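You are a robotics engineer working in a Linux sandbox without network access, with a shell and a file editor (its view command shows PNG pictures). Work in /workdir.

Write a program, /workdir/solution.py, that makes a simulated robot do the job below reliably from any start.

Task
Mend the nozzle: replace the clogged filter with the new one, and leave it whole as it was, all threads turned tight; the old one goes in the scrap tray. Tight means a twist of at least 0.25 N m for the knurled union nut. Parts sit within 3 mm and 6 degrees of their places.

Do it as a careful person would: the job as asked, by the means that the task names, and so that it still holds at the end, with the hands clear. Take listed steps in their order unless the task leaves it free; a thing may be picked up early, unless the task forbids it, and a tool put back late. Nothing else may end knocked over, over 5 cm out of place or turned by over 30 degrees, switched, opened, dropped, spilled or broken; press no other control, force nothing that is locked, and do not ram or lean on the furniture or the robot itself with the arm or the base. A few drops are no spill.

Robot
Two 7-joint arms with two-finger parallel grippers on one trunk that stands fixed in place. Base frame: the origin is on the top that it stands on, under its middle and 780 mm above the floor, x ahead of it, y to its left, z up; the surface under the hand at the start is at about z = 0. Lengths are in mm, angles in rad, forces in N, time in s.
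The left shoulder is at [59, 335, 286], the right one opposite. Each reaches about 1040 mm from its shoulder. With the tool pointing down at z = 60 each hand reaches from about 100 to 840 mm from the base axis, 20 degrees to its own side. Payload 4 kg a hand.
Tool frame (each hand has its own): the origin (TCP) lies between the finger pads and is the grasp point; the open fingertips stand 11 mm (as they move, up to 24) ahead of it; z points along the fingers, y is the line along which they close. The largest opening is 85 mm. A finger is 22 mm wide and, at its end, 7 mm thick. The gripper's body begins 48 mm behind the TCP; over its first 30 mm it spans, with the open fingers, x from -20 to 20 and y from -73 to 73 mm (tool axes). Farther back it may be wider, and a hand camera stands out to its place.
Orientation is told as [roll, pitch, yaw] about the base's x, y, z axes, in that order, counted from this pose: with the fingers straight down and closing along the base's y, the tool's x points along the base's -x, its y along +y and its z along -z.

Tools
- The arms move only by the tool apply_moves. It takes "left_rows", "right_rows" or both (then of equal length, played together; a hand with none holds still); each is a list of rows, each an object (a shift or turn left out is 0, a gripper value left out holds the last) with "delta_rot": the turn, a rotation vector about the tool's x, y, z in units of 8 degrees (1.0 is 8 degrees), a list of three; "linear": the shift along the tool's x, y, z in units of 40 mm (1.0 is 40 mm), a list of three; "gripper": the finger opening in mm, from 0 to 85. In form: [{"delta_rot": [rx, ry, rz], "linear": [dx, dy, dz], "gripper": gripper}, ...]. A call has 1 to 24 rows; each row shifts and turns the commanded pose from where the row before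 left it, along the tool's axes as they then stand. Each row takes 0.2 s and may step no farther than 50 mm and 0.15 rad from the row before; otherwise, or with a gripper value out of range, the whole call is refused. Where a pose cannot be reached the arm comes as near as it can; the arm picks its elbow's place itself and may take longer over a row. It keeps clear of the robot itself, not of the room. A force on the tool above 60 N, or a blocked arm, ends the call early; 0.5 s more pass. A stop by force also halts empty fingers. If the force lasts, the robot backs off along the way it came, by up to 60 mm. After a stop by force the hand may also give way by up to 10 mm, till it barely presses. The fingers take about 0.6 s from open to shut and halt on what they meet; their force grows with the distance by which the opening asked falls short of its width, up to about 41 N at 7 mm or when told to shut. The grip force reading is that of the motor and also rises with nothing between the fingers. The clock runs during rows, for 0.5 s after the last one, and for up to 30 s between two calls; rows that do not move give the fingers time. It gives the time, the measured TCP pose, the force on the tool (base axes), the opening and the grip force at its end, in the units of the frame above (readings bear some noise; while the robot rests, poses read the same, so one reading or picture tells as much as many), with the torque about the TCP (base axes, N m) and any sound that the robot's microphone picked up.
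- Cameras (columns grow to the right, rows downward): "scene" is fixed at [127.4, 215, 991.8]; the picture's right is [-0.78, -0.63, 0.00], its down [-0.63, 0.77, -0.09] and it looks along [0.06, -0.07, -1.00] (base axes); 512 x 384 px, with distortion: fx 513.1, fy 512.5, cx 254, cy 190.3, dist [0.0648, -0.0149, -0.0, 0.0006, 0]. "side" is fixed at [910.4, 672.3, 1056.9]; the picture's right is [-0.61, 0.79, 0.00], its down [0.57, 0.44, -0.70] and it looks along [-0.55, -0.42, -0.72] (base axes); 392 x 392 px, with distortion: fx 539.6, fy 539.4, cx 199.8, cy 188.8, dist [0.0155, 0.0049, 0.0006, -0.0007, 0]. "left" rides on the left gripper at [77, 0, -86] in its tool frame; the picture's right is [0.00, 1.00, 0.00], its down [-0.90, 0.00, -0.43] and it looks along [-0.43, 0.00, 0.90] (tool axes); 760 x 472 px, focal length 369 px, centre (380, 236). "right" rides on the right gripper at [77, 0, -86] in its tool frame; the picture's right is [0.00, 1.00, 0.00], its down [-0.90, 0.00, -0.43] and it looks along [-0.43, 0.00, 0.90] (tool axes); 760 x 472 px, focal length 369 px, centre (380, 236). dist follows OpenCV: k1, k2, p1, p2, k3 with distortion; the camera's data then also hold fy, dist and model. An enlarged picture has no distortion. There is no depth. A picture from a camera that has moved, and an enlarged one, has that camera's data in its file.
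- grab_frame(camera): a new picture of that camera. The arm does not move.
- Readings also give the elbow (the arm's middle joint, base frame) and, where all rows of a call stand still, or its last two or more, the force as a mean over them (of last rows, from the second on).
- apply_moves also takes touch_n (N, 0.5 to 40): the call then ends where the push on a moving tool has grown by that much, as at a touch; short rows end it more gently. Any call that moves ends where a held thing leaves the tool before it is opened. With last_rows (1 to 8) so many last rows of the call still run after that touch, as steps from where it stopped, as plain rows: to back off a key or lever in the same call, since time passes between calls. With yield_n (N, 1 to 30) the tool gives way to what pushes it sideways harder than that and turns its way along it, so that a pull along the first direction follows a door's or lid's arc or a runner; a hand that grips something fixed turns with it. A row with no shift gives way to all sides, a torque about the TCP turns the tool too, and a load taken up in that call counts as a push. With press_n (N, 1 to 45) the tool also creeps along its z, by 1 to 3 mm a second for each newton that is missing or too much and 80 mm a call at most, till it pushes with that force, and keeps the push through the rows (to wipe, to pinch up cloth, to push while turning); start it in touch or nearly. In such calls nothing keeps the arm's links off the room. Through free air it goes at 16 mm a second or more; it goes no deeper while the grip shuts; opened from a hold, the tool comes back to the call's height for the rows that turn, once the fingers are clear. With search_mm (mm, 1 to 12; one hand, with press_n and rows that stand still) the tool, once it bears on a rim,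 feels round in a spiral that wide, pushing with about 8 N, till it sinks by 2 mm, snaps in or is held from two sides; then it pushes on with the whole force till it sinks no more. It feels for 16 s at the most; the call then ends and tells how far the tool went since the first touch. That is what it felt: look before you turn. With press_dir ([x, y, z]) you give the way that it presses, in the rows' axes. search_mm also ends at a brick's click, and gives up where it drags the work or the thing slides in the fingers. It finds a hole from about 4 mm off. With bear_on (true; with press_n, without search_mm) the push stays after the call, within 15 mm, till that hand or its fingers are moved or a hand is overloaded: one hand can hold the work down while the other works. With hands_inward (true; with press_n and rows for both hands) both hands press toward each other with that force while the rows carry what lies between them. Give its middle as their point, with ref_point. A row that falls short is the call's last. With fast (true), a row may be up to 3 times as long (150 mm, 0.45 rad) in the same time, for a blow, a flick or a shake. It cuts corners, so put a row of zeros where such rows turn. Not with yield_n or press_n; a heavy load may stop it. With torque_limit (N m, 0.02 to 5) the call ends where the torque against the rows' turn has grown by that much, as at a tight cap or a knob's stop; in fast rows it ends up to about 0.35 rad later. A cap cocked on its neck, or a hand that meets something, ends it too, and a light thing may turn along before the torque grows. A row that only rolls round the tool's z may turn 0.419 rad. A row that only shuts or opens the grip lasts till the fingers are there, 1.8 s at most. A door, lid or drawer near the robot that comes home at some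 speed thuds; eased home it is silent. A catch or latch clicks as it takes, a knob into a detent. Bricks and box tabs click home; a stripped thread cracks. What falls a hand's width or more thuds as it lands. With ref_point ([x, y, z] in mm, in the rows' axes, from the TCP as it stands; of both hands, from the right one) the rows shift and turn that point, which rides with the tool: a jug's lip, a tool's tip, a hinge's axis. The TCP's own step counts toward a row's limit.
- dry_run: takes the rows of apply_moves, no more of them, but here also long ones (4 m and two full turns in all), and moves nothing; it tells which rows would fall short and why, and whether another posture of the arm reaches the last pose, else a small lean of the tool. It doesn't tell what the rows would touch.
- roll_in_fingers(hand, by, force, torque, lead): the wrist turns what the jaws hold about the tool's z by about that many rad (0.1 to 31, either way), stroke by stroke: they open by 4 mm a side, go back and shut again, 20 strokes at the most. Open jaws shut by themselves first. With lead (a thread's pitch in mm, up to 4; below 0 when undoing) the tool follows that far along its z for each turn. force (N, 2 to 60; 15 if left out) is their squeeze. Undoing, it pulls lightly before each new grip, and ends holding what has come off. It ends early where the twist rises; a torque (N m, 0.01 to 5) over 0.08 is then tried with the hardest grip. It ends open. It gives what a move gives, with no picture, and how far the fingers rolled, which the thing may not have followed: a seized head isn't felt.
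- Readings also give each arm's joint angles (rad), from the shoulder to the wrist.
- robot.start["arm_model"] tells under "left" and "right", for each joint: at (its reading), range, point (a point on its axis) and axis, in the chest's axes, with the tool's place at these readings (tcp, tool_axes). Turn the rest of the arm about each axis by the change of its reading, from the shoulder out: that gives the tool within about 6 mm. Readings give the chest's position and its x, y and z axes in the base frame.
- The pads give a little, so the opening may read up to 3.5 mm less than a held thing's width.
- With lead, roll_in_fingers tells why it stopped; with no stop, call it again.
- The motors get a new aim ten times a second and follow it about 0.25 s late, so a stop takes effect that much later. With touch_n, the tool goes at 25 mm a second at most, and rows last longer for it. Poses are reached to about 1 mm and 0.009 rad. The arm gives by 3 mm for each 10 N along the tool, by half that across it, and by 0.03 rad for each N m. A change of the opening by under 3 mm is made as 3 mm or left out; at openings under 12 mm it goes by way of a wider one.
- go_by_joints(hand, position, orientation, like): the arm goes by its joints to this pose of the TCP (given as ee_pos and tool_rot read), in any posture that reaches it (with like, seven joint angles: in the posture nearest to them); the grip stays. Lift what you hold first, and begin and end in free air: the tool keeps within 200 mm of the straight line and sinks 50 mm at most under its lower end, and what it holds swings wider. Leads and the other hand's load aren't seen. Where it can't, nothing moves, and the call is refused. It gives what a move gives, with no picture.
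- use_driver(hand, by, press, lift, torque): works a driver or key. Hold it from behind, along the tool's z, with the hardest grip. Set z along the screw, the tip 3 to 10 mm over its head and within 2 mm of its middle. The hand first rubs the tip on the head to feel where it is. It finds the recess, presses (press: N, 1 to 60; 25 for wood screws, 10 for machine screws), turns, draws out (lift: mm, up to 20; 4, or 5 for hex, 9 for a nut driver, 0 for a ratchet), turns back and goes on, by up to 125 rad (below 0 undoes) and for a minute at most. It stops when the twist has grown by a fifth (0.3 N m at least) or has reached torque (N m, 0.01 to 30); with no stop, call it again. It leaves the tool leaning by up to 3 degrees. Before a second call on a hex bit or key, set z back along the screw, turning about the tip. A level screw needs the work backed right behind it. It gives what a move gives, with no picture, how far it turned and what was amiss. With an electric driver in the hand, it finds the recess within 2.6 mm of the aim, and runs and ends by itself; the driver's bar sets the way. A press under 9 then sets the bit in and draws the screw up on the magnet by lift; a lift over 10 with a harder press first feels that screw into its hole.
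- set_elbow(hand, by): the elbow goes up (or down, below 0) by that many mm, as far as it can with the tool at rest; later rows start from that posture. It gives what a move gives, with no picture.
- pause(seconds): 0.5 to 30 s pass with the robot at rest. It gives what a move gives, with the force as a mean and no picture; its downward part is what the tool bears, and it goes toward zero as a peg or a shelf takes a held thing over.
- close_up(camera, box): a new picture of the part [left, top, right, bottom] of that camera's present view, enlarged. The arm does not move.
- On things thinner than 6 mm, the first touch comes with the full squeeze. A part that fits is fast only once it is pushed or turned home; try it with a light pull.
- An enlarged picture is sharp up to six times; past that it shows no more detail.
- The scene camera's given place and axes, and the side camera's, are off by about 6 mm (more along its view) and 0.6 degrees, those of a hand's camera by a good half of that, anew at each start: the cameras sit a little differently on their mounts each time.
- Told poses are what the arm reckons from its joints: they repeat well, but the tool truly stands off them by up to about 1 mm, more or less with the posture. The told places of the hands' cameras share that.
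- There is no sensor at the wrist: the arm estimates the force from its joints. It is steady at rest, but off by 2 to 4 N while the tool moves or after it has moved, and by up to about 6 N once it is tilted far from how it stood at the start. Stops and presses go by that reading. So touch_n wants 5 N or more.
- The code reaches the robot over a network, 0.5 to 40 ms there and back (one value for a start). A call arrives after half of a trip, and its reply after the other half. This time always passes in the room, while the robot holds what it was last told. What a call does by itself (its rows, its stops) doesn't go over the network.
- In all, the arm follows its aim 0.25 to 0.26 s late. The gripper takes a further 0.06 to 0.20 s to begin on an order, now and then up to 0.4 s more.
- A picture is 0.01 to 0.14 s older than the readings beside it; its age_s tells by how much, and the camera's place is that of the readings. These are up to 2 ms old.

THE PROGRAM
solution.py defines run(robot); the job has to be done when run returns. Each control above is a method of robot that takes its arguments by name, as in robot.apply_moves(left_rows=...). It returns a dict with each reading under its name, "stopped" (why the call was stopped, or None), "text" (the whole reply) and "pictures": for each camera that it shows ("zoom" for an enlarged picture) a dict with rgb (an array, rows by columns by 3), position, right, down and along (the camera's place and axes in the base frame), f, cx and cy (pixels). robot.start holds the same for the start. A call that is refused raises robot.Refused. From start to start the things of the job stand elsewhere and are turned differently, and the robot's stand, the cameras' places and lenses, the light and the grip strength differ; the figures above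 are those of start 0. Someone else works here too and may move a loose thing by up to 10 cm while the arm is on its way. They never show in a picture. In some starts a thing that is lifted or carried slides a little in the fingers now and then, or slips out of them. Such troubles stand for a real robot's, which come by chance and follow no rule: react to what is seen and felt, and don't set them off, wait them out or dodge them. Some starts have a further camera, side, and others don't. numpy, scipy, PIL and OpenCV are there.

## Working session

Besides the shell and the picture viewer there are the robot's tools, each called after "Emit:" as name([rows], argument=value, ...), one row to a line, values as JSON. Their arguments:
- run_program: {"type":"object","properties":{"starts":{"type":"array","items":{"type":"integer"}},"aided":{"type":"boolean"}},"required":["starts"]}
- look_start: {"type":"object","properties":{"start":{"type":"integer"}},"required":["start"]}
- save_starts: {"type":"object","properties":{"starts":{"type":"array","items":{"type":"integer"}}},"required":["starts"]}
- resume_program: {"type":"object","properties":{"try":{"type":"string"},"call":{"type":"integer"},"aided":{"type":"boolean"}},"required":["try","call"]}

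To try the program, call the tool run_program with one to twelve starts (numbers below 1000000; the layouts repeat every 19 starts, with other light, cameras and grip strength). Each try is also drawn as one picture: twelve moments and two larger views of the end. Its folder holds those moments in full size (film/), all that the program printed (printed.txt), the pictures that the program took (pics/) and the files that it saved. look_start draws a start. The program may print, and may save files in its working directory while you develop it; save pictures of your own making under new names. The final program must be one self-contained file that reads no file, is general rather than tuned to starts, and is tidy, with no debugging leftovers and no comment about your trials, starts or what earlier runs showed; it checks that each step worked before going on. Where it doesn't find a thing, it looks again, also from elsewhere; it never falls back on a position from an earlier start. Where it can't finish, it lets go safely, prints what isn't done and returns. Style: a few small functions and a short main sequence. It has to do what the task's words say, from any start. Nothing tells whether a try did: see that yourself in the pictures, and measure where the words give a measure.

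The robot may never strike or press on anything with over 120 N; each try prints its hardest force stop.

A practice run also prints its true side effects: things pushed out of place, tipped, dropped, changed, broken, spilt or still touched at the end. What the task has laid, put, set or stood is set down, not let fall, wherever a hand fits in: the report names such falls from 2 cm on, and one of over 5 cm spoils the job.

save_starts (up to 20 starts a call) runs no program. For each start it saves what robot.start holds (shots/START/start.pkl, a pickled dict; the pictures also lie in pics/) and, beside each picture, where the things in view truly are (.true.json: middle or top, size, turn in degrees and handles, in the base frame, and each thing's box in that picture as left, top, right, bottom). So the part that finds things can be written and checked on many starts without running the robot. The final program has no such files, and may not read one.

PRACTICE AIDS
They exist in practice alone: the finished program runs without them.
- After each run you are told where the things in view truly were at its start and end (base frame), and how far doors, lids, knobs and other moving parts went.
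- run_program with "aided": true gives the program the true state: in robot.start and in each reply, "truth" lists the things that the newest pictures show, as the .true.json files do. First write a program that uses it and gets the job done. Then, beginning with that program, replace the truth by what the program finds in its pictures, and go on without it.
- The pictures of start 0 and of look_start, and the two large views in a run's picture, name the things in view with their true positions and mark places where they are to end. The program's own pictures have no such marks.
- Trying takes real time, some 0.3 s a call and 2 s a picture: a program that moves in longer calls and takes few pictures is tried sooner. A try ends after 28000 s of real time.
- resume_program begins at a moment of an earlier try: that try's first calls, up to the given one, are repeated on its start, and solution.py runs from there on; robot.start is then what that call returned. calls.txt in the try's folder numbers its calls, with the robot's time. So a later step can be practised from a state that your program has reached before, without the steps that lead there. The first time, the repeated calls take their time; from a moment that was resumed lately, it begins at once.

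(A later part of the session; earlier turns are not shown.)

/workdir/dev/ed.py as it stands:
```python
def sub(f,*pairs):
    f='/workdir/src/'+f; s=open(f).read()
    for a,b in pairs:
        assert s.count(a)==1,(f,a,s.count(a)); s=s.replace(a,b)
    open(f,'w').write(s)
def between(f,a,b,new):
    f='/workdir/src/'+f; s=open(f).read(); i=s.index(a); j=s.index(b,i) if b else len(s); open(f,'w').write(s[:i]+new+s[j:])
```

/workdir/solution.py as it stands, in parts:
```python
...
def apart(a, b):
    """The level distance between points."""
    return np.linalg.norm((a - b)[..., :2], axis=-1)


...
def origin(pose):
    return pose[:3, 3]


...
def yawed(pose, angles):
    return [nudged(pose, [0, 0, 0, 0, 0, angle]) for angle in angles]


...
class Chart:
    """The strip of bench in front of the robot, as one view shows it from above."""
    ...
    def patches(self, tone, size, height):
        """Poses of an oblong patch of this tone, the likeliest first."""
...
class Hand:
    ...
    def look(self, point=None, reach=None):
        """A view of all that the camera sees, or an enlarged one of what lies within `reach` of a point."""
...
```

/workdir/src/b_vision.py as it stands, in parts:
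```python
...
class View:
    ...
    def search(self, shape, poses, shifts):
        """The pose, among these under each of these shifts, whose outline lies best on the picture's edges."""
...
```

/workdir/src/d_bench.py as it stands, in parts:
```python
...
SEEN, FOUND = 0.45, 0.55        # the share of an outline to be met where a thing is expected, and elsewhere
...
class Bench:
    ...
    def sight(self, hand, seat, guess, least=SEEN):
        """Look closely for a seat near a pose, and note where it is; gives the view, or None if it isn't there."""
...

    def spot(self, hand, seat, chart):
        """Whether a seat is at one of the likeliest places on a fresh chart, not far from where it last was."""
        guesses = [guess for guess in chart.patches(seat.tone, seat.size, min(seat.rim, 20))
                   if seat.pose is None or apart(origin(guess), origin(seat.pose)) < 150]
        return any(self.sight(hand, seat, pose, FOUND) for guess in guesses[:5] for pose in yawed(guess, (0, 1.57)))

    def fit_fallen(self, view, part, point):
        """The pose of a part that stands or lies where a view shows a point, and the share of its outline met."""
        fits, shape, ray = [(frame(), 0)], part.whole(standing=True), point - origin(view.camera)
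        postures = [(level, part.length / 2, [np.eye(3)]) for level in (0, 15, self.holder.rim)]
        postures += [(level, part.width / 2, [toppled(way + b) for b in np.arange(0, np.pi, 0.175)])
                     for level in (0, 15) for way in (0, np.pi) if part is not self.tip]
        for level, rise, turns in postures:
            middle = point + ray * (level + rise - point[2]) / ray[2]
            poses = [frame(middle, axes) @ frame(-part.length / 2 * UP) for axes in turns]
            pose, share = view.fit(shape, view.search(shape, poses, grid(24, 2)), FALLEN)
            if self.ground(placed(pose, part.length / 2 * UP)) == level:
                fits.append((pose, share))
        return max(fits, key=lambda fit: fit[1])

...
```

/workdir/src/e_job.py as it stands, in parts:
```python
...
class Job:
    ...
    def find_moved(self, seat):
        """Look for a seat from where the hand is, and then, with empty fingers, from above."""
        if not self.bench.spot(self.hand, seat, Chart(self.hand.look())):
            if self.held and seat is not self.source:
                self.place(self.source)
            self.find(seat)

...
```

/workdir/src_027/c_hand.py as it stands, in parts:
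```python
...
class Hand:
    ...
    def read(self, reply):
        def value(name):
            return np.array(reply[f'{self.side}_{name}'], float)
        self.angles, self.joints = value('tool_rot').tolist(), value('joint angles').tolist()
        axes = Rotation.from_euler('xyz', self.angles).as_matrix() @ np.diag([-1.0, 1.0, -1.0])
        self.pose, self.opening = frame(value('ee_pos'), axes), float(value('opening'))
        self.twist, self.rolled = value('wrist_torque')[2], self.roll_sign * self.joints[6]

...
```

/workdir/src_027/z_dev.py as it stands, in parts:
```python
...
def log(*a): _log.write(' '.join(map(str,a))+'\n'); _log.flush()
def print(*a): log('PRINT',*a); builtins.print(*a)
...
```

Emit:
run_program(starts=[56,46,85,53,51], aided=true)

```text
start 56: the program ran to its end; ended at 35 s after 30 calls; force stops 0; side effects: none; picture: runs/029_start56/film.png
truly, at the start (base frame, mm): nozzle holder middle [183.0, 210.0, 32.0], turned -123.0 degrees; new filter middle [198.0, 342.0, 27.0], turned -118.0 degrees; nozzle tip middle [183.0, 210.0, 93.0], turned -123.0 degrees; knurled union nut middle [183.0, 210.0, 65.0], turned -123.0 degrees; scrap tray top [300.0, 367.0, 4.0], turned -87.0 degrees; first left bristle tips middle [433.0, 19.0, 148.0], slid to -0.0 (shut 0.0, open 28.0); first near bristle tips middle [414.0, -6.0, 147.0], slid to -0.0 (shut 0.0, open 28.0); near nipper jaw middle [457.0, -32.0, 171.0], turned to 7.0 degrees (shut 0.0, open 7.0); far nipper jaw middle [467.0, -32.0, 171.0], turned to 7.0 degrees (shut 0.0, open 7.0); second near bristle tips middle [414.0, -38.0, 147.0], slid to -0.0 (shut 0.0, open 28.0); second left bristle tips middle [467.0, 15.0, 148.0], slid to -0.0 (shut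 0.0, open 28.0); first left bristle tuft middle [433.0, 19.0, 116.0], turned to 0.0 degrees (shut 0.0, open 50.0); first near bristle tuft middle [414.0, -6.0, 115.0], turned to 0.0 degrees (shut 0.0, open 50.0); first far bristle tips middle [496.0, 0.0, 148.0], slid to -0.0 (shut 0.0, open 28.0); second near bristle tuft middle [414.0, -38.0, 115.0], turned to -0.0 degrees (shut 0.0, open 50.0); second left bristle tuft middle [467.0, 15.0, 116.0], turned to 0.0 degrees (shut 0.0, open 50.0)
truly, at the end (base frame, mm): nozzle holder middle [183.0, 210.0, 32.0], turned -123.0 degrees; new filter middle [198.0, 342.0, 27.0], turned -118.0 degrees; nozzle tip middle [183.0, 210.0, 93.0], turned -123.0 degrees; knurled union nut middle [183.0, 210.0, 65.0], turned -123.0 degrees; scrap tray top [300.0, 367.0, 4.0], turned -87.0 degrees; air hose middle [389.0, -333.0, 82.0]; air hose middle [487.0, -362.0, 34.0]; finished component middle [394.0, -307.0, 27.0], turned -91.0 degrees; reject bin middle [310.0, 640.0, 30.0], turned -90.0 degrees; finished component middle [351.0, -307.0, 27.0], turned -90.0 degrees; terminal block middle [406.0, -394.0, 7.0], turned -82.0 degrees; good bin middle [310.0, 510.0, 30.0], turned -88.0 degrees; terminal block middle [424.0, -414.0, 7.0], turned -72.0 degrees; finished component middle [351.0, -274.0, 27.0], turned -91.0 degrees; finished component middle [448.0, -342.0, 3.0], turned -88.0 degrees; finished component middle [394.0, -241.0, 27.0], turned -88.0 degrees
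truly, parts that move: first left bristle tips slides from 0 (shut) to 28 (open) mm: -0 at the start, -0 to -0 on the way, -0 at the end; first near bristle tips slides from 0 (shut) to 28 (open) mm: -0 at the start, -0 to -0 on the way, -0 at the end; near nipper jaw turns from 0 (shut) to 7 (open) degrees: 7 at the start, 7 to 7 on the way, 7 at the end; far nipper jaw turns from 0 (shut) to 7 (open) degrees: 7 at the start, 7 to 7 on the way, 7 at the end; second near bristle tips slides from 0 (shut) to 28 (open) mm: -0 at the start, -0 to -0 on the way, -0 at the end; second left bristle tips slides from 0 (shut) to 28 (open) mm: -0 at the start, -0 to -0 on the way, -0 at the end; first left bristle tuft turns from 0 (shut) to 50 (open) degrees: 0 at the start, 0 to 0 on the way, 0 at the end; first near bristle tuft turns from 0 (shut) to 50 (open) degrees: 0 at the start, 0 to 0 on the way, 0 at the end
Stopped: the nozzle holder was not found. Not done: find the nozzle, the new filter and the tray; undo the union nut; take off the tip with the nut; put the clogged filter in the scrap tray; put in the new filter; put the tip back; tighten the union nut.

start 46: the program ran to its end; ended at 47 s after 48 calls; force stops 0; side effects: none; picture: runs/029_start46/film.png
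truly, at the start (base frame, mm): nozzle holder middle [137.0, -31.0, 32.0], turned -115.0 degrees; new filter middle [182.0, 131.0, 27.0], turned -101.0 degrees; nozzle tip middle [137.0, -31.0, 93.0], turned -115.0 degrees; knurled union nut middle [137.0, -31.0, 65.0], turned -115.0 degrees; scrap tray top [302.0, 158.0, 4.0], turned 143.0 degrees; first left bristle tips middle [433.0, -181.0, 148.0], slid to -0.0 (shut 0.0, open 28.0); second left bristle tips middle [467.0, -185.0, 148.0], slid to -0.0 (shut 0.0, open 28.0); first far bristle tips middle [496.0, -200.0, 148.0], slid to -0.0 (shut 0.0, open 28.0); near nipper jaw middle [457.0, -232.0, 171.0], turned to 7.0 degrees (shut 0.0, open 7.0); far nipper jaw middle [467.0, -232.0, 171.0], turned to 7.0 degrees (shut 0.0, open 7.0); first near bristle tips middle [414.0, -206.0, 147.0], slid to -0.0 (shut 0.0, open 28.0); first left bristle tuft middle [433.0, -181.0, 116.0], turned to 0.0 degrees (shut 0.0, open 50.0); second left bristle tuft middle [467.0, -185.0, 116.0], turned to 0.0 degrees (shut 0.0, open 50.0); second far bristle tips middle [502.0, -231.0, 148.0], slid to -0.0 (shut 0.0, open 28.0); second near bristle tips middle [414.0, -238.0, 147.0], slid to -0.0 (shut 0.0, open 28.0); first far bristle tuft middle [496.0, -200.0, 115.0], turned to -0.0 degrees (shut 0.0, open 50.0)
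truly, at the end (base frame, mm): nozzle holder middle [137.0, -31.0, 32.0], turned -115.0 degrees; new filter middle [182.0, 131.0, 27.0], turned -101.0 degrees; nozzle tip middle [137.0, -31.0, 93.0], turned -115.0 degrees; knurled union nut middle [137.0, -31.0, 65.0], turned -115.0 degrees; scrap tray top [302.0, 158.0, 4.0], turned 143.0 degrees; near nipper jaw middle [457.0, -232.0, 171.0], turned to 7.0 degrees (shut 0.0, open 7.0); far nipper jaw middle [467.0, -232.0, 171.0], turned to 7.0 degrees (shut 0.0, open 7.0); second near bristle tips middle [414.0, -238.0, 147.0], slid to -0.0 (shut 0.0, open 28.0); first near bristle tips middle [414.0, -206.0, 147.0], slid to -0.0 (shut 0.0, open 28.0); second far bristle tips middle [502.0, -231.0, 148.0], slid to -0.0 (shut 0.0, open 28.0); first left bristle tips middle [433.0, -181.0, 148.0], slid to -0.0 (shut 0.0, open 28.0); first far bristle tips middle [496.0, -200.0, 148.0], slid to -0.0 (shut 0.0, open 28.0); second left bristle tips middle [467.0, -185.0, 148.0], slid to -0.0 (shut 0.0, open 28.0); air hose middle [389.0, -533.0, 82.0]; finished component middle [394.0, -375.0, 27.0], turned -90.0 degrees; finished component middle [490.0, -285.0, 61.0], turned -91.0 degrees
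truly, parts that move: first left bristle tips slides from 0 (shut) to 28 (open) mm: -0 at the start, -0 to -0 on the way, -0 at the end; second left bristle tips slides from 0 (shut) to 28 (open) mm: -0 at the start, -0 to -0 on the way, -0 at the end; first far bristle tips slides from 0 (shut) to 28 (open) mm: -0 at the start, -0 to -0 on the way, -0 at the end; near nipper jaw turns from 0 (shut) to 7 (open) degrees: 7 at the start, 7 to 7 on the way, 7 at the end; far nipper jaw turns from 0 (shut) to 7 (open) degrees: 7 at the start, 7 to 7 on the way, 7 at the end; first near bristle tips slides from 0 (shut) to 28 (open) mm: -0 at the start, -0 to -0 on the way, -0 at the end; first left bristle tuft turns from 0 (shut) to 50 (open) degrees: 0 at the start, 0 to 0 on the way, 0 at the end; second left bristle tuft turns from 0 (shut) to 50 (open) degrees: 0 at the start, 0 to 0 on the way, 0 at the end
Stopped: the nozzle holder was not found. Not done: find the nozzle, the new filter and the tray; undo the union nut; take off the tip with the nut; put the clogged filter in the scrap tray; put in the new filter; put the tip back; tighten the union nut.

start 85: the program ran to its end; ended at 51 s after 48 calls; force stops 0; side effects: none; picture: runs/029_start85/film.png
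truly, at the start (base frame, mm): nozzle holder middle [158.0, 19.0, 32.0], turned -151.0 degrees; new filter middle [242.0, 191.0, 27.0], turned -87.0 degrees; nozzle tip middle [158.0, 19.0, 93.0], turned -151.0 degrees; knurled union nut middle [158.0, 19.0, 65.0], turned -151.0 degrees; scrap tray top [357.0, 164.0, 4.0], turned 77.0 degrees; first left bristle tips middle [483.0, -131.0, 148.0], slid to -0.0 (shut 0.0, open 28.0); first near bristle tips middle [464.0, -156.0, 147.0], slid to -0.0 (shut 0.0, open 28.0); first left bristle tuft middle [483.0, -131.0, 116.0], turned to 0.0 degrees (shut 0.0, open 50.0); second left bristle tips middle [517.0, -135.0, 148.0], slid to -0.0 (shut 0.0, open 28.0); first near bristle tuft middle [464.0, -156.0, 115.0], turned to 0.0 degrees (shut 0.0, open 50.0); second near bristle tips middle [464.0, -188.0, 147.0], slid to -0.0 (shut 0.0, open 28.0); near nipper jaw middle [507.0, -182.0, 171.0], turned to 7.0 degrees (shut 0.0, open 7.0); far nipper jaw middle [517.0, -182.0, 171.0], turned to 7.0 degrees (shut 0.0, open 7.0); second left bristle tuft middle [517.0, -135.0, 116.0], turned to 0.0 degrees (shut 0.0, open 50.0); first far bristle tips middle [546.0, -150.0, 148.0], slid to -0.0 (shut 0.0, open 28.0); second near bristle tuft middle [464.0, -188.0, 115.0], turned to -0.0 degrees (shut 0.0, open 50.0)
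truly, at the end (base frame, mm): nozzle holder middle [158.0, 19.0, 32.0], turned -151.0 degrees; new filter middle [242.0, 191.0, 27.0], turned -87.0 degrees; nozzle tip middle [158.0, 19.0, 93.0], turned -151.0 degrees; knurled union nut middle [158.0, 19.0, 65.0], turned -151.0 degrees; scrap tray top [357.0, 164.0, 4.0], turned 77.0 degrees; air hose middle [439.0, -483.0, 82.0]; second near bristle tips middle [464.0, -188.0, 147.0], slid to -0.0 (shut 0.0, open 28.0); near nipper jaw middle [507.0, -182.0, 171.0], turned to 7.0 degrees (shut 0.0, open 7.0); far nipper jaw middle [517.0, -182.0, 171.0], turned to 7.0 degrees (shut 0.0, open 7.0); finished component middle [401.0, -358.0, 27.0], turned -89.0 degrees; second near bristle tuft middle [464.0, -188.0, 115.0], turned to -0.0 degrees (shut 0.0, open 50.0); finished component middle [358.0, -391.0, 27.0], turned -88.0 degrees; finished component middle [401.0, -424.0, 27.0], turned -91.0 degrees; finished component middle [444.0, -391.0, 27.0], turned -88.0 degrees; finished component middle [444.0, -358.0, 27.0], turned -89.0 degrees; finished component middle [401.0, -325.0, 27.0], turned -90.0 degrees
truly, parts that move: first left bristle tips slides from 0 (shut) to 28 (open) mm: -0 at the start, -0 to -0 on the way, -0 at the end; first near bristle tips slides from 0 (shut) to 28 (open) mm: -0 at the start, -0 to -0 on the way, -0 at the end; first left bristle tuft turns from 0 (shut) to 50 (open) degrees: 0 at the start, 0 to 0 on the way, 0 at the end; second left bristle tips slides from 0 (shut) to 28 (open) mm: -0 at the start, -0 to -0 on the way, -0 at the end; first near bristle tuft turns from 0 (shut) to 50 (open) degrees: 0 at the start, 0 to 0 on the way, 0 at the end; second near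 bristle tips slides from 0 (shut) to 28 (open) mm: -0 at the start, -0 to -0 on the way, -0 at the end; near nipper jaw turns from 0 (shut) to 7 (open) degrees: 7 at the start, 7 to 7 on the way, 7 at the end; far nipper jaw turns from 0 (shut) to 7 (open) degrees: 7 at the start, 7 to 7 on the way, 7 at the end
Stopped: the nozzle holder was not found. Not done: find the nozzle, the new filter and the tray; undo the union nut; take off the tip with the nut; put the clogged filter in the scrap tray; put in the new filter; put the tip back; tighten the union nut.

start 53: the program ran to its end; ended at 36 s after 39 calls; force stops 0; side effects: none; picture: runs/029_start53/film.png
truly, at the start (base frame, mm): nozzle holder middle [236.0, 326.0, 32.0], turned -58.0 degrees; new filter middle [172.0, 546.0, 27.0], turned -75.0 degrees; nozzle tip middle [236.0, 326.0, 93.0], turned -58.0 degrees; knurled union nut middle [236.0, 326.0, 65.0], turned -58.0 degrees; scrap tray top [300.0, 488.0, 4.0], turned 160.0 degrees; near nipper jaw middle [457.0, 118.0, 171.0], turned to 7.0 degrees (shut 0.0, open 7.0); second near bristle tips middle [414.0, 112.0, 147.0], slid to -0.0 (shut 0.0, open 28.0); far nipper jaw middle [467.0, 118.0, 171.0], turned to 7.0 degrees (shut 0.0, open 7.0); first near bristle tips middle [414.0, 144.0, 147.0], slid to -0.0 (shut 0.0, open 28.0); second near bristle tuft middle [414.0, 112.0, 115.0], turned to -0.0 degrees (shut 0.0, open 50.0); first left bristle tips middle [433.0, 169.0, 148.0], slid to -0.0 (shut 0.0, open 28.0); second far bristle tips middle [502.0, 119.0, 148.0], slid to -0.0 (shut 0.0, open 28.0); first near bristle tuft middle [414.0, 144.0, 115.0], turned to 0.0 degrees (shut 0.0, open 50.0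); second left bristle tips middle [467.0, 165.0, 148.0], slid to -0.0 (shut 0.0, open 28.0); first far bristle tips middle [496.0, 150.0, 148.0], slid to -0.0 (shut 0.0, open 28.0); first left bristle tuft middle [433.0, 169.0, 116.0], turned to 0.0 degrees (shut 0.0, open 50.0)
truly, at the end (base frame, mm): nozzle holder middle [236.0, 326.0, 32.0], turned -58.0 degrees; new filter middle [172.0, 546.0, 27.0], turned -75.0 degrees; nozzle tip middle [236.0, 326.0, 93.0], turned -58.0 degrees; knurled union nut middle [236.0, 326.0, 65.0], turned -58.0 degrees; scrap tray top [300.0, 488.0, 4.0], turned 160.0 degrees; pressure knob middle [300.0, -480.0, 112.0], turned to 200.0 degrees (shut 0.0, open 280.0); good bin middle [310.0, 660.0, 30.0], turned -88.0 degrees; air hose middle [389.0, -183.0, 82.0]; orange tray middle [300.0, 488.0, 14.0], turned 160.0 degrees; air valve middle [300.0, -603.0, 100.0], turned to 90.0 degrees (shut 0.0, open 90.0); filter stand middle [172.0, 546.0, 7.0], turned -75.0 degrees; terminal block middle [424.0, -264.0, 7.0], turned -72.0 degrees; air hose middle [487.0, -212.0, 34.0]; reject bin middle [310.0, 790.0, 30.0], turned -90.0 degrees; ink pad middle [460.0, 545.0, 8.0], turned -90.0 degrees; finished component middle [394.0, -157.0, 27.0], turned -91.0 degrees
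truly, parts that move: near nipper jaw turns from 0 (shut) to 7 (open) degrees: 7 at the start, 7 to 7 on the way, 7 at the end; second near bristle tips slides from 0 (shut) to 28 (open) mm: -0 at the start, -0 to -0 on the way, -0 at the end; far nipper jaw turns from 0 (shut) to 7 (open) degrees: 7 at the start, 7 to 7 on the way, 7 at the end; first near bristle tips slides from 0 (shut) to 28 (open) mm: -0 at the start, -0 to -0 on the way, -0 at the end; second near bristle tuft turns from 0 (shut) to 50 (open) degrees: -0 at the start, -0 to -0 on the way, -0 at the end; first left bristle tips slides from 0 (shut) to 28 (open) mm: -0 at the start, -0 to -0 on the way, -0 at the end; second far bristle tips slides from 0 (shut) to 28 (open) mm: -0 at the start, -0 to -0 on the way, -0 at the end; first near bristle tuft turns from 0 (shut) to 50 (open) degrees: 0 at the start, 0 to 0 on the way, 0 at the end
Stopped: the nozzle holder was not found. Not done: find the nozzle, the new filter and the tray; undo the union nut; take off the tip with the nut; put the clogged filter in the scrap tray; put in the new filter; put the tip back; tighten the union nut.

start 51: the program ran to its end; ended at 42 s after 44 calls; force stops 0; side effects: none; picture: runs/029_start51/film.png
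truly, at the start (base frame, mm): nozzle holder middle [319.0, 304.0, 32.0], turned -145.0 degrees; new filter middle [263.0, 479.0, 27.0], turned -99.0 degrees; nozzle tip middle [319.0, 304.0, 93.0], turned -145.0 degrees; knurled union nut middle [319.0, 304.0, 65.0], turned -145.0 degrees; scrap tray top [374.0, 480.0, 4.0], turned -93.0 degrees; second near bristle tips middle [464.0, 62.0, 147.0], slid to -0.0 (shut 0.0, open 28.0); first near bristle tips middle [464.0, 94.0, 147.0], slid to -0.0 (shut 0.0, open 28.0); near nipper jaw middle [507.0, 68.0, 171.0], turned to 7.0 degrees (shut 0.0, open 7.0); far nipper jaw middle [517.0, 68.0, 171.0], turned to 7.0 degrees (shut 0.0, open 7.0); second near bristle tuft middle [464.0, 62.0, 115.0], turned to -0.0 degrees (shut 0.0, open 50.0); first left bristle tips middle [483.0, 119.0, 148.0], slid to -0.0 (shut 0.0, open 28.0); first near bristle tuft middle [464.0, 94.0, 115.0], turned to 0.0 degrees (shut 0.0, open 50.0); second left bristle tips middle [517.0, 115.0, 148.0], slid to -0.0 (shut 0.0, open 28.0); first left bristle tuft middle [483.0, 119.0, 116.0], turned to 0.0 degrees (shut 0.0, open 50.0); second far bristle tips middle [552.0, 69.0, 148.0], slid to -0.0 (shut 0.0, open 28.0); first far bristle tips middle [546.0, 100.0, 148.0], slid to -0.0 (shut 0.0, open 28.0)
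truly, at the end (base frame, mm): nozzle holder middle [319.0, 304.0, 32.0], turned -145.0 degrees; new filter middle [263.0, 479.0, 27.0], turned -99.0 degrees; nozzle tip middle [319.0, 304.0, 93.0], turned -145.0 degrees; knurled union nut middle [319.0, 304.0, 65.0], turned -145.0 degrees; scrap tray top [374.0, 480.0, 4.0], turned -93.0 degrees; pressure knob middle [350.0, -530.0, 112.0], turned to 200.0 degrees (shut 0.0, open 280.0); air hose middle [439.0, -233.0, 82.0]; good bin middle [360.0, 610.0, 30.0], turned -88.0 degrees; terminal block middle [474.0, -314.0, 7.0], turned -72.0 degrees; terminal block middle [456.0, -294.0, 7.0], turned -82.0 degrees; filter stand middle [263.0, 479.0, 7.0], turned -99.0 degrees; air hose middle [537.0, -262.0, 34.0]; reject bin middle [360.0, 740.0, 30.0], turned -90.0 degrees; orange tray middle [374.0, 480.0, 14.0], turned -93.0 degrees; air valve middle [350.0, -653.0, 100.0], turned to 90.0 degrees (shut 0.0, open 90.0); finished component middle [401.0, -174.0, 27.0], turned -91.0 degrees
truly, parts that move: second near bristle tips slides from 0 (shut) to 28 (open) mm: -0 at the start, -0 to -0 on the way, -0 at the end; first near bristle tips slides from 0 (shut) to 28 (open) mm: -0 at the start, -0 to -0 on the way, -0 at the end; near nipper jaw turns from 0 (shut) to 7 (open) degrees: 7 at the start, 7 to 7 on the way, 7 at the end; far nipper jaw turns from 0 (shut) to 7 (open) degrees: 7 at the start, 7 to 7 on the way, 7 at the end; second near bristle tuft turns from 0 (shut) to 50 (open) degrees: -0 at the start, -0 to -0 on the way, -0 at the end; first left bristle tips slides from 0 (shut) to 28 (open) mm: -0 at the start, -0 to -0 on the way, -0 at the end; first near bristle tuft turns from 0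 (shut) to 50 (open) degrees: 0 at the start, 0 to 0 on the way, 0 at the end; second left bristle tips slides from 0 (shut) to 28 (open) mm: -0 at the start, -0 to -0 on the way, -0 at the end
Stopped: the nozzle holder was not found. Not done: find the nozzle, the new filter and the tray; undo the union nut; take off the tip with the nut; put the clogged filter in the scrap tray; put in the new filter; put the tip back; tighten the union nut.
```

```bash
cd /workdir && for d in runs/029*; do echo $d; grep -v 'PIC\|FIT\|>>' $d/log.txt | tail -n +3 | sed -E 's/ o85.* q3/ q3/; s/q7 ([-0-9.]+) .*/q7 \1/; s/SPOT (nozzle|filter|scrap) //; s/ +/ /g' | cut -c1-70 | tr '\n' '|'; echo; grep 'FIT sight' $d/log.txt | awk '{printf "%s:%s ",$3,$5}'; echo; done
```

```text
runs/029_start46
 t3.2 r p[ 396. -381.4 300.4] h1.44 l0.004 q3 -0.093 q7 1.592| t8.6 l p[384.6 329.8 332.4] h0.00 l0.099 q3 -0.236 q7 -0.026|holder True [129.66 -39.6 -4.45]|stand True [177.8 129.1 -0.59]|tray True [299.21 157.33 -1.1 ]| t16.3 l p[ 351.4 -107. 333. ] h-0.98 l0.100 q3 -0.602 q7 -0.211|holder True [130.98 -27.69 -0.96]|stand True [177.64 133.9 0.56]|tray True [297.54 162.65 -1.25]| t23.3 l p[364.6 706.9 332.3] h0.90 l0.101 q3 0.225 q7 0.079|holder False |stand True [180.98 126.49 1.48]|tray False | t34.9 l p[515.8 178.4 332.4] h-0.32 l0.101 q3 -0.244 q7 -0.079|holder False |stand True [177.07 130.94 0.06]|tray True [297.85 157.87 1.1 ]|PRINT Stopped: the nozzle holder was not found. Not done: find the noz| t46.6 l p[272.4 595.7 300.6] h0.98 l0.000 q3 0.356 q7 -0.035|
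n13:0.29 n13:0.30 n13:0.46 n13:0.27 n13:0.73 n3:0.90 n1:0.62 n13:0.80 n3:0.92 n1:0.78 n13:0.24 n13:0.29 n13:0.28 n13:0.29 n13:0.27 n13:0.28 n13:0.48 n13:0.48 n13:0.24 n13:0.20 n3:0.88 n13:0.35 n13:0.29 n13:0.31 n13:0.30 n13:0.29 n13:0.35 n13:0.27 n13:0.35 n13:0.17 n13:0.18 n3:0.47 n3:0.90 n1:0.81 
runs/029_start51
 t3.3 r p[ 395.8 -381.1 300.4] h1.45 l0.003 q3 0.459 q7 1.658| t8.7 l p[383.1 328.6 331.8] h-0.01 l0.099 q3 -0.077 q7 -0.005|holder True [317.42 303.79 -0.1 ]|stand True [263.23 479.19 -0.46]|tray True [375.86 481.26 -2.99]| t13.7 l p[ 347.7 -106.8 331.6] h-0.98 l0.099 q3 -0.461 q7 -0.169|holder True [320.18 307.98 1.1 ]|stand True [214.6 -93.56 -2.68]|tray False | t26.6 l p[364.6 705.6 331.8] h0.89 l0.098 q3 0.421 q7 0.154|holder True [315.26 295.49 -1.99]|stand True [262.16 478.21 1.58]|tray True [374.01 478.41 0.58]| t36.3 l p[513.9 177.5 332.2] h-0.33 l0.101 q3 -0.077 q7 -0.021|holder True [316.37 306.28 -0.24]|stand True [241.67 94.27 4.69]|tray True [374.5 481.25 0.19]|PRINT Stopped: the nozzle holder was not found. Not done: find the noz| t41.5 l p[271.8 597.7 299.9] h0.92 l0.006 q3 0.506 q7 0.054|
n13:0.82 n3:0.92 n1:0.72 n13:0.27 n13:0.22 n13:0.18 n13:0.15 n13:0.42 n13:0.34 n13:0.44 n13:0.48 n13:0.87 n3:0.47 n3:0.50 n3:0.43 n3:0.55 n13:0.35 n13:0.26 n13:0.10 n13:0.09 n13:0.22 n13:0.15 n13:0.90 n3:0.92 n1:0.85 n13:0.78 n3:0.25 n3:0.23 n3:0.59 n1:0.79 
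runs/029_start53
 t3.3 r p[ 396. -381.4 299.2] h1.45 l0.000 q3 0.473 q7 1.66| t8.6 l p[384.7 328.2 332.5] h-0.00 l0.103 q3 -0.391 q7 -0.056|holder True [234.88 327.04 0.91]|stand True [171.96 547.98 0.75]|tray True [300.36 487.6 2.62]| t13.9 l p[ 351.5 -106.5 333. ] h-0.98 l0.098 q3 -0.726 q7 -0.26|holder True [234.26 328.82 -0.58]|stand True [170.99 543.07 0.7 ]|tray False | t20.0 l p[364.6 708.4 331.9] h0.90 l0.104 q3 0.033 q7 0.009|holder True [235.01 320.57 -1.78]|stand True [171.92 545.29 0.91]|tray True [300.11 488.44 0.89]| t29.0 l p[516.4 177.2 332.7] h-0.32 l0.105 q3 -0.435 q7 -0.154|holder True [232.7 328.13 0.02]|stand False |tray False |PRINT Stopped: the nozzle holder was not found. Not done: find the noz| t36.0 l p[273.2 596.2 299.8] h1.05 l0.005 q3 0.182 q7 -0.133|
n13:0.79 n3:0.92 n1:0.69 n13:0.73 n3:0.87 n13:0.30 n13:0.31 n13:0.30 n13:0.31 n13:0.31 n13:0.31 n13:0.74 n3:0.92 n1:0.66 n13:0.76 n3:0.24 n3:0.24 n3:0.23 n3:0.21 n3:0.40 n3:0.39 n3:0.27 n3:0.26 n3:0.36 n3:0.25 
runs/029_start56
 t3.3 r p[ 395.9 -381.1 299.8] h1.44 l0.007 q3 0.489 q7 1.667| t8.7 l p[381.7 329.4 333.1] h-0.00 l0.094 q3 -0.002 q7 0.005|holder True [181.82 216.12 -3.16]|stand True [200.38 349.11 -0.64]|tray True [300.75 373.69 -3. ]| t13.6 l p[ 348.2 -106.2 332.8] h-0.98 l0.101 q3 -0.407 q7 -0.147|holder True [188.06 215.8 -0.73]|stand True [205.34 345.26 1.36]|tray False | t20.5 l p[362.9 705.9 332. ] h0.89 l0.101 q3 0.471 q7 0.176|holder True [177.91 211.75 -2.76]|stand True [195.25 347.92 -0.57]|tray False | t29.4 l p[513. 178.2 333.7] h-0.33 l0.098 q3 -0.033 q7 -0.005|holder True [182.23 215.88 -2.34]|stand True [202.29 347.1 0.64]|tray True [304.22 371.79 1.01]|PRINT Stopped: the nozzle holder was not found. Not done: find the noz| t34.8 l p[271.9 596.2 300.3] h0.90 l0.002 q3 0.543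 q7 0.065|
n13:0.76 n3:0.92 n1:0.75 n13:0.78 n3:0.91 n13:0.26 n13:0.28 n13:0.18 n13:0.24 n13:0.71 n3:0.90 n1:0.30 n1:0.19 n13:0.75 n3:0.92 n1:0.86 
runs/029_start85
 t3.4 r p[ 395.7 -380.9 300.5] h1.45 l0.003 q3 0.442 q7 1.656| t8.8 l p[384.8 331.2 332. ] h-0.00 l0.098 q3 2.009 q7 -0.141|holder True [153.82 11.41 -4.9 ]|stand True [240.83 186.8 -2.47]|tray True [354.52 159.53 -3.71]| DRY left [0] [ 352.12 -106.9 331.32]| DRY left [0] [333.31 -78.69 346.16]| DRY left [0] [313.78 -49.39 357.54]| t16.4 l p[292.6 -19.5 364.9] h-0.99 l0.197 q3 1.37 q7 0.314|holder True [155.01 18.93 -4.27]|stand True [239.91 190.02 -2.59]|tray True [354.17 159.99 5.42]| t22.9 l p[363.4 709.9 331.8] h0.90 l0.099 q3 2.59 q7 -0.152|holder True [157.23 2.66 -5.02]|stand True [244.54 185.81 -1.61]|tray False | t31.5 l p[515.2 179.6 333. ] h-0.32 l0.098 q3 2.234 q7 -0.3|holder False |stand True [239.43 187.59 -2.5 ]|tray True [354.87 161.63 -1.51]|PRINT Stopped: the nozzle holder was not found. Not done: find the noz| t42.8 l p[272. 596.8 300.7] h1.20 l0.004 q3 2.59 q7 -0.295| t50.7 l p[271.5 596.9 301.2] h1.20 l0.007 q3 0.021 q7 -0.281|
n13:0.15 n13:0.12 n13:0.14 n13:0.13 n13:0.70 n3:0.93 n1:0.87 n13:0.82 n3:0.93 n1:0.92 n13:0.13 n13:0.12 n13:0.25 n13:0.30 n13:0.70 n3:0.33 n3:0.33 n3:0.88 n13:0.17 n13:0.14 n13:0.23 n13:0.23 n13:0.12 n13:0.10 n13:0.47 n13:0.47 n13:0.24 n13:0.22 n3:0.92 n1:0.87 
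```

```bash
cd /workdir && cat > dev/shares.py <<'E'
import glob,re,collections,numpy as np
R=collections.defaultdict(list)
for d in sorted(glob.glob('/workdir/runs/01[3-9]*')+glob.glob('/workdir/runs/0[23]*')):
    try: L=open(d+'/log.txt').read()
    except: continue
    P={k:[np.array(m,float) for m in re.findall(k+r' \[(-?\d+), (-?\d+),',L)] for k in('holder','stand','tray','tip')}
    P['stand']+=[np.array(re.search(r'new \[(-?\d+), (-?\d+),',L).groups(),float)] if re.search(r'new \[',L) else []
    far=False
    for l in L.split('\n'):
        if l.startswith('  t'): far=False
        if 'overlook' in l: far=True
        m=re.match(r'  FIT sight n(\d+) share ([\d.]+) at \[ *([-\d.e+]+) +([-\d.e+]+)',l)
        if not m: continue
        n=int(m[1]); p=np.array([float(m[3]),float(m[4])])
        ks=['holder'] if n>8 else ['tray'] if n==1 else ['stand','tray'] if n==2 else ['stand','tip']
        hit=[k for k in ks if any(np.hypot(*(p-q))<(19 if far and k!='tray' else 9) for q in P[k])]
        if hit or P[ks[0]]: R[(hit or ks)[0],'far' if far else 'near',bool(hit)].append(float(m[2]))
for k in sorted(R): v=sorted(R[k]); print(k,len(v),v[:8] if k[2] else v[-8:])
E
python dev/shares.py; grep -n 'FOUND' src/*.py
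```

```text
('holder', 'far', False) 102 [0.44, 0.45, 0.45, 0.45, 0.46, 0.47, 0.47, 0.48]
('holder', 'far', True) 113 [0.33, 0.48, 0.48, 0.63, 0.7, 0.7, 0.7, 0.7]
('holder', 'near', False) 56 [0.43, 0.43, 0.45, 0.59, 0.77, 0.79, 0.81, 0.81]
('holder', 'near', True) 976 [0.36, 0.49, 0.54, 0.55, 0.58, 0.6, 0.61, 0.62]
('stand', 'far', False) 19 [0.36, 0.39, 0.4, 0.43, 0.47, 0.5, 0.55, 0.59]
('stand', 'far', True) 95 [0.47, 0.87, 0.87, 0.87, 0.87, 0.88, 0.88, 0.88]
('stand', 'near', False) 43 [0.22, 0.23, 0.24, 0.24, 0.24, 0.25, 0.25, 0.55]
('stand', 'near', True) 89 [0.62, 0.68, 0.68, 0.71, 0.72, 0.72, 0.73, 0.77]
('tip', 'near', True) 127 [0.25, 0.62, 0.62, 0.62, 0.62, 0.63, 0.63, 0.63]
('tray', 'far', False) 6 [0.12, 0.36, 0.41, 0.43, 0.46, 0.74]
('tray', 'far', True) 83 [0.42, 0.6, 0.61, 0.61, 0.62, 0.63, 0.63, 0.66]
('tray', 'near', False) 51 [0.87, 0.88, 0.88, 0.88, 0.9, 0.91, 0.92, 0.92]
('tray', 'near', True) 136 [0.46, 0.56, 0.57, 0.6, 0.63, 0.64, 0.64, 0.64]
src/d_bench.py:16:SEEN, FOUND = 0.45, 0.55        # the share of an outline to be met where a thing is expected, and elsewhere
src/d_bench.py:146:        return any(self.sight(hand, seat, pose, FOUND) for guess in guesses[:5] for pose in yawed(guess, (0, 1.57)))
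src/e_job.py:81:            if best and worth(best) > FOUND:
```

```bash
cd /workdir && python - <<'E'
exec(open('dev/ed.py').read())
between('d_bench.py','    def spot(self, hand, seat, chart):','    def fit_fallen(','''    def spot(self, hand, seat, chart, within=None):
        """Whether a seat is at one of the likeliest places on a fresh chart; white cards look much like the stand."""
        guesses = [guess for guess in chart.patches(seat.tone, seat.size, min(seat.rim, 20))
                   if within is None or apart(origin(guess), origin(seat.pose)) < within]
        least = FOUND + 0.15 * (seat is self.stand)
        return any(self.sight(hand, seat, pose, least) for guess in guesses[:5] for pose in yawed(guess, (0, 1.57)))

''')
sub('e_job.py',("Chart(self.hand.look())):","Chart(self.hand.look()), within=150):"))
E
cat src/[a-e]_*.py > solution.py; awk 'length>120' solution.py; python -c "import solution"; cp -r src src_030; cp solution.py final_030.py; sed -n 735,815p solution.py
```

```text
class Job:
    def __init__(self, robot):
        self.bench = Bench()
        self.hands = [Hand(robot, 'left'), Hand(robot, 'right')]
        self.hand = self.hands[0]
        self.held = self.grasp = self.take = self.source = self.undisturbed = None

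    # ------------------------------------------------------------ looking

    def use(self, hand):
        for other in self.hands:
            if other is not hand:
                other.stand_aside()
        self.hand = hand

    def overlook(self, hand, point):
        """Chart the bench round a point; tells whether the hand could get a view of it."""
        self.use(hand)
        for pose in hand.lookouts(at_height(point, 0)):
            if hand.reachable([pose]).all():
                hand.travel(pose, height=260, opening=None if self.held else 85)
                self.bench.chart = Chart(hand.look())
                return True
        return False

    def find(self, *seats):
        """Look for seats from above: first round where they last were, then all along the bench."""
        bench, missing = self.bench, list(seats)
        points = [origin(seat.pose) for seat in seats if seat.pose is not None]
        points += [self.hands[0].shoulder + (x, y, 0) for x, y in ((160, 0), (200, -300), (200, 250), (300, -100))]
        for point in points:
            if missing and self.overlook(self.hand, point):
                missing = [seat for seat in missing if not bench.spot(self.hand, seat, bench.chart)]
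        if missing:
            raise Failed(f'the {missing[0].name} was not found')

    def find_moved(self, seat):
        """Look for a seat from where the hand is, and then, with empty fingers, from above."""
        if not self.bench.spot(self.hand, seat, Chart(self.hand.look()), within=150):
            if self.held and seat is not self.source:
                self.place(self.source)
            self.find(seat)

    def find_fallen(self, part):
        """Look for a part wherever the bench has changed; a place where it was missed before counts for less."""
        def worth(fit):
            return fit[1] - 0.1 * sum(np.linalg.norm(origin(fit[0]) - place) < 10 for place in part.missed)

        bench, (hand, chart), last = self.bench, self.undisturbed, origin(part.seat.pose)
        twin = {bench.old: bench.new, bench.new: bench.old}.get(part)
        part.missed.append(last)
        for hand, point in [(hand, origin(bench.holder.pose))] + [(hand, last) for hand in self.hands]:
            places = bench.chart.changes(chart) if self.overlook(hand, point) else []
            places = [p for p in places if not twin or apart(p, origin(twin.seat.pose)) > twin.seat.size[0] / 2]
            places.sort(key=lambda p: apart(p, last))
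            best = max((bench.fit_fallen(hand.look(p, 50), part, p) for p in places[:6]), key=worth, default=None)
            if best and worth(best) > FOUND:
                part.seat = Seat('place where it fell', pose=best[0], level=False)
                return
        raise Failed(f'the {part.name} was not found')

    def look_at(self, seat):
        """Make sure of a seat's place from where the hand is; gives the view."""
        before, thing = origin(seat.pose), seat if seat.shape else self.bench.parts_in(seat)[0]
        view = self.bench.sight(self.hand, seat, seat.pose)
        if view and apart(before, origin(seat.pose)) < (14 if self.hand.calibrated else 25):
            return view
        if seat.shape:
            self.find_moved(seat)
        elif view is None:
            self.find_fallen(thing)
        raise Again(f'the {thing.name} was not where it had been')

    def check_seated(self, part):
        seat = part.seat
        if not self.bench.shows_seated(self.look_at(seat), part):
            self.find_fallen(part)
            raise Again(f'the {part.name} was not in the {seat.name}')

    def calibrate(self):
        """Find how the camera sits on the hand, by looking at the holder from three sides."""
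```

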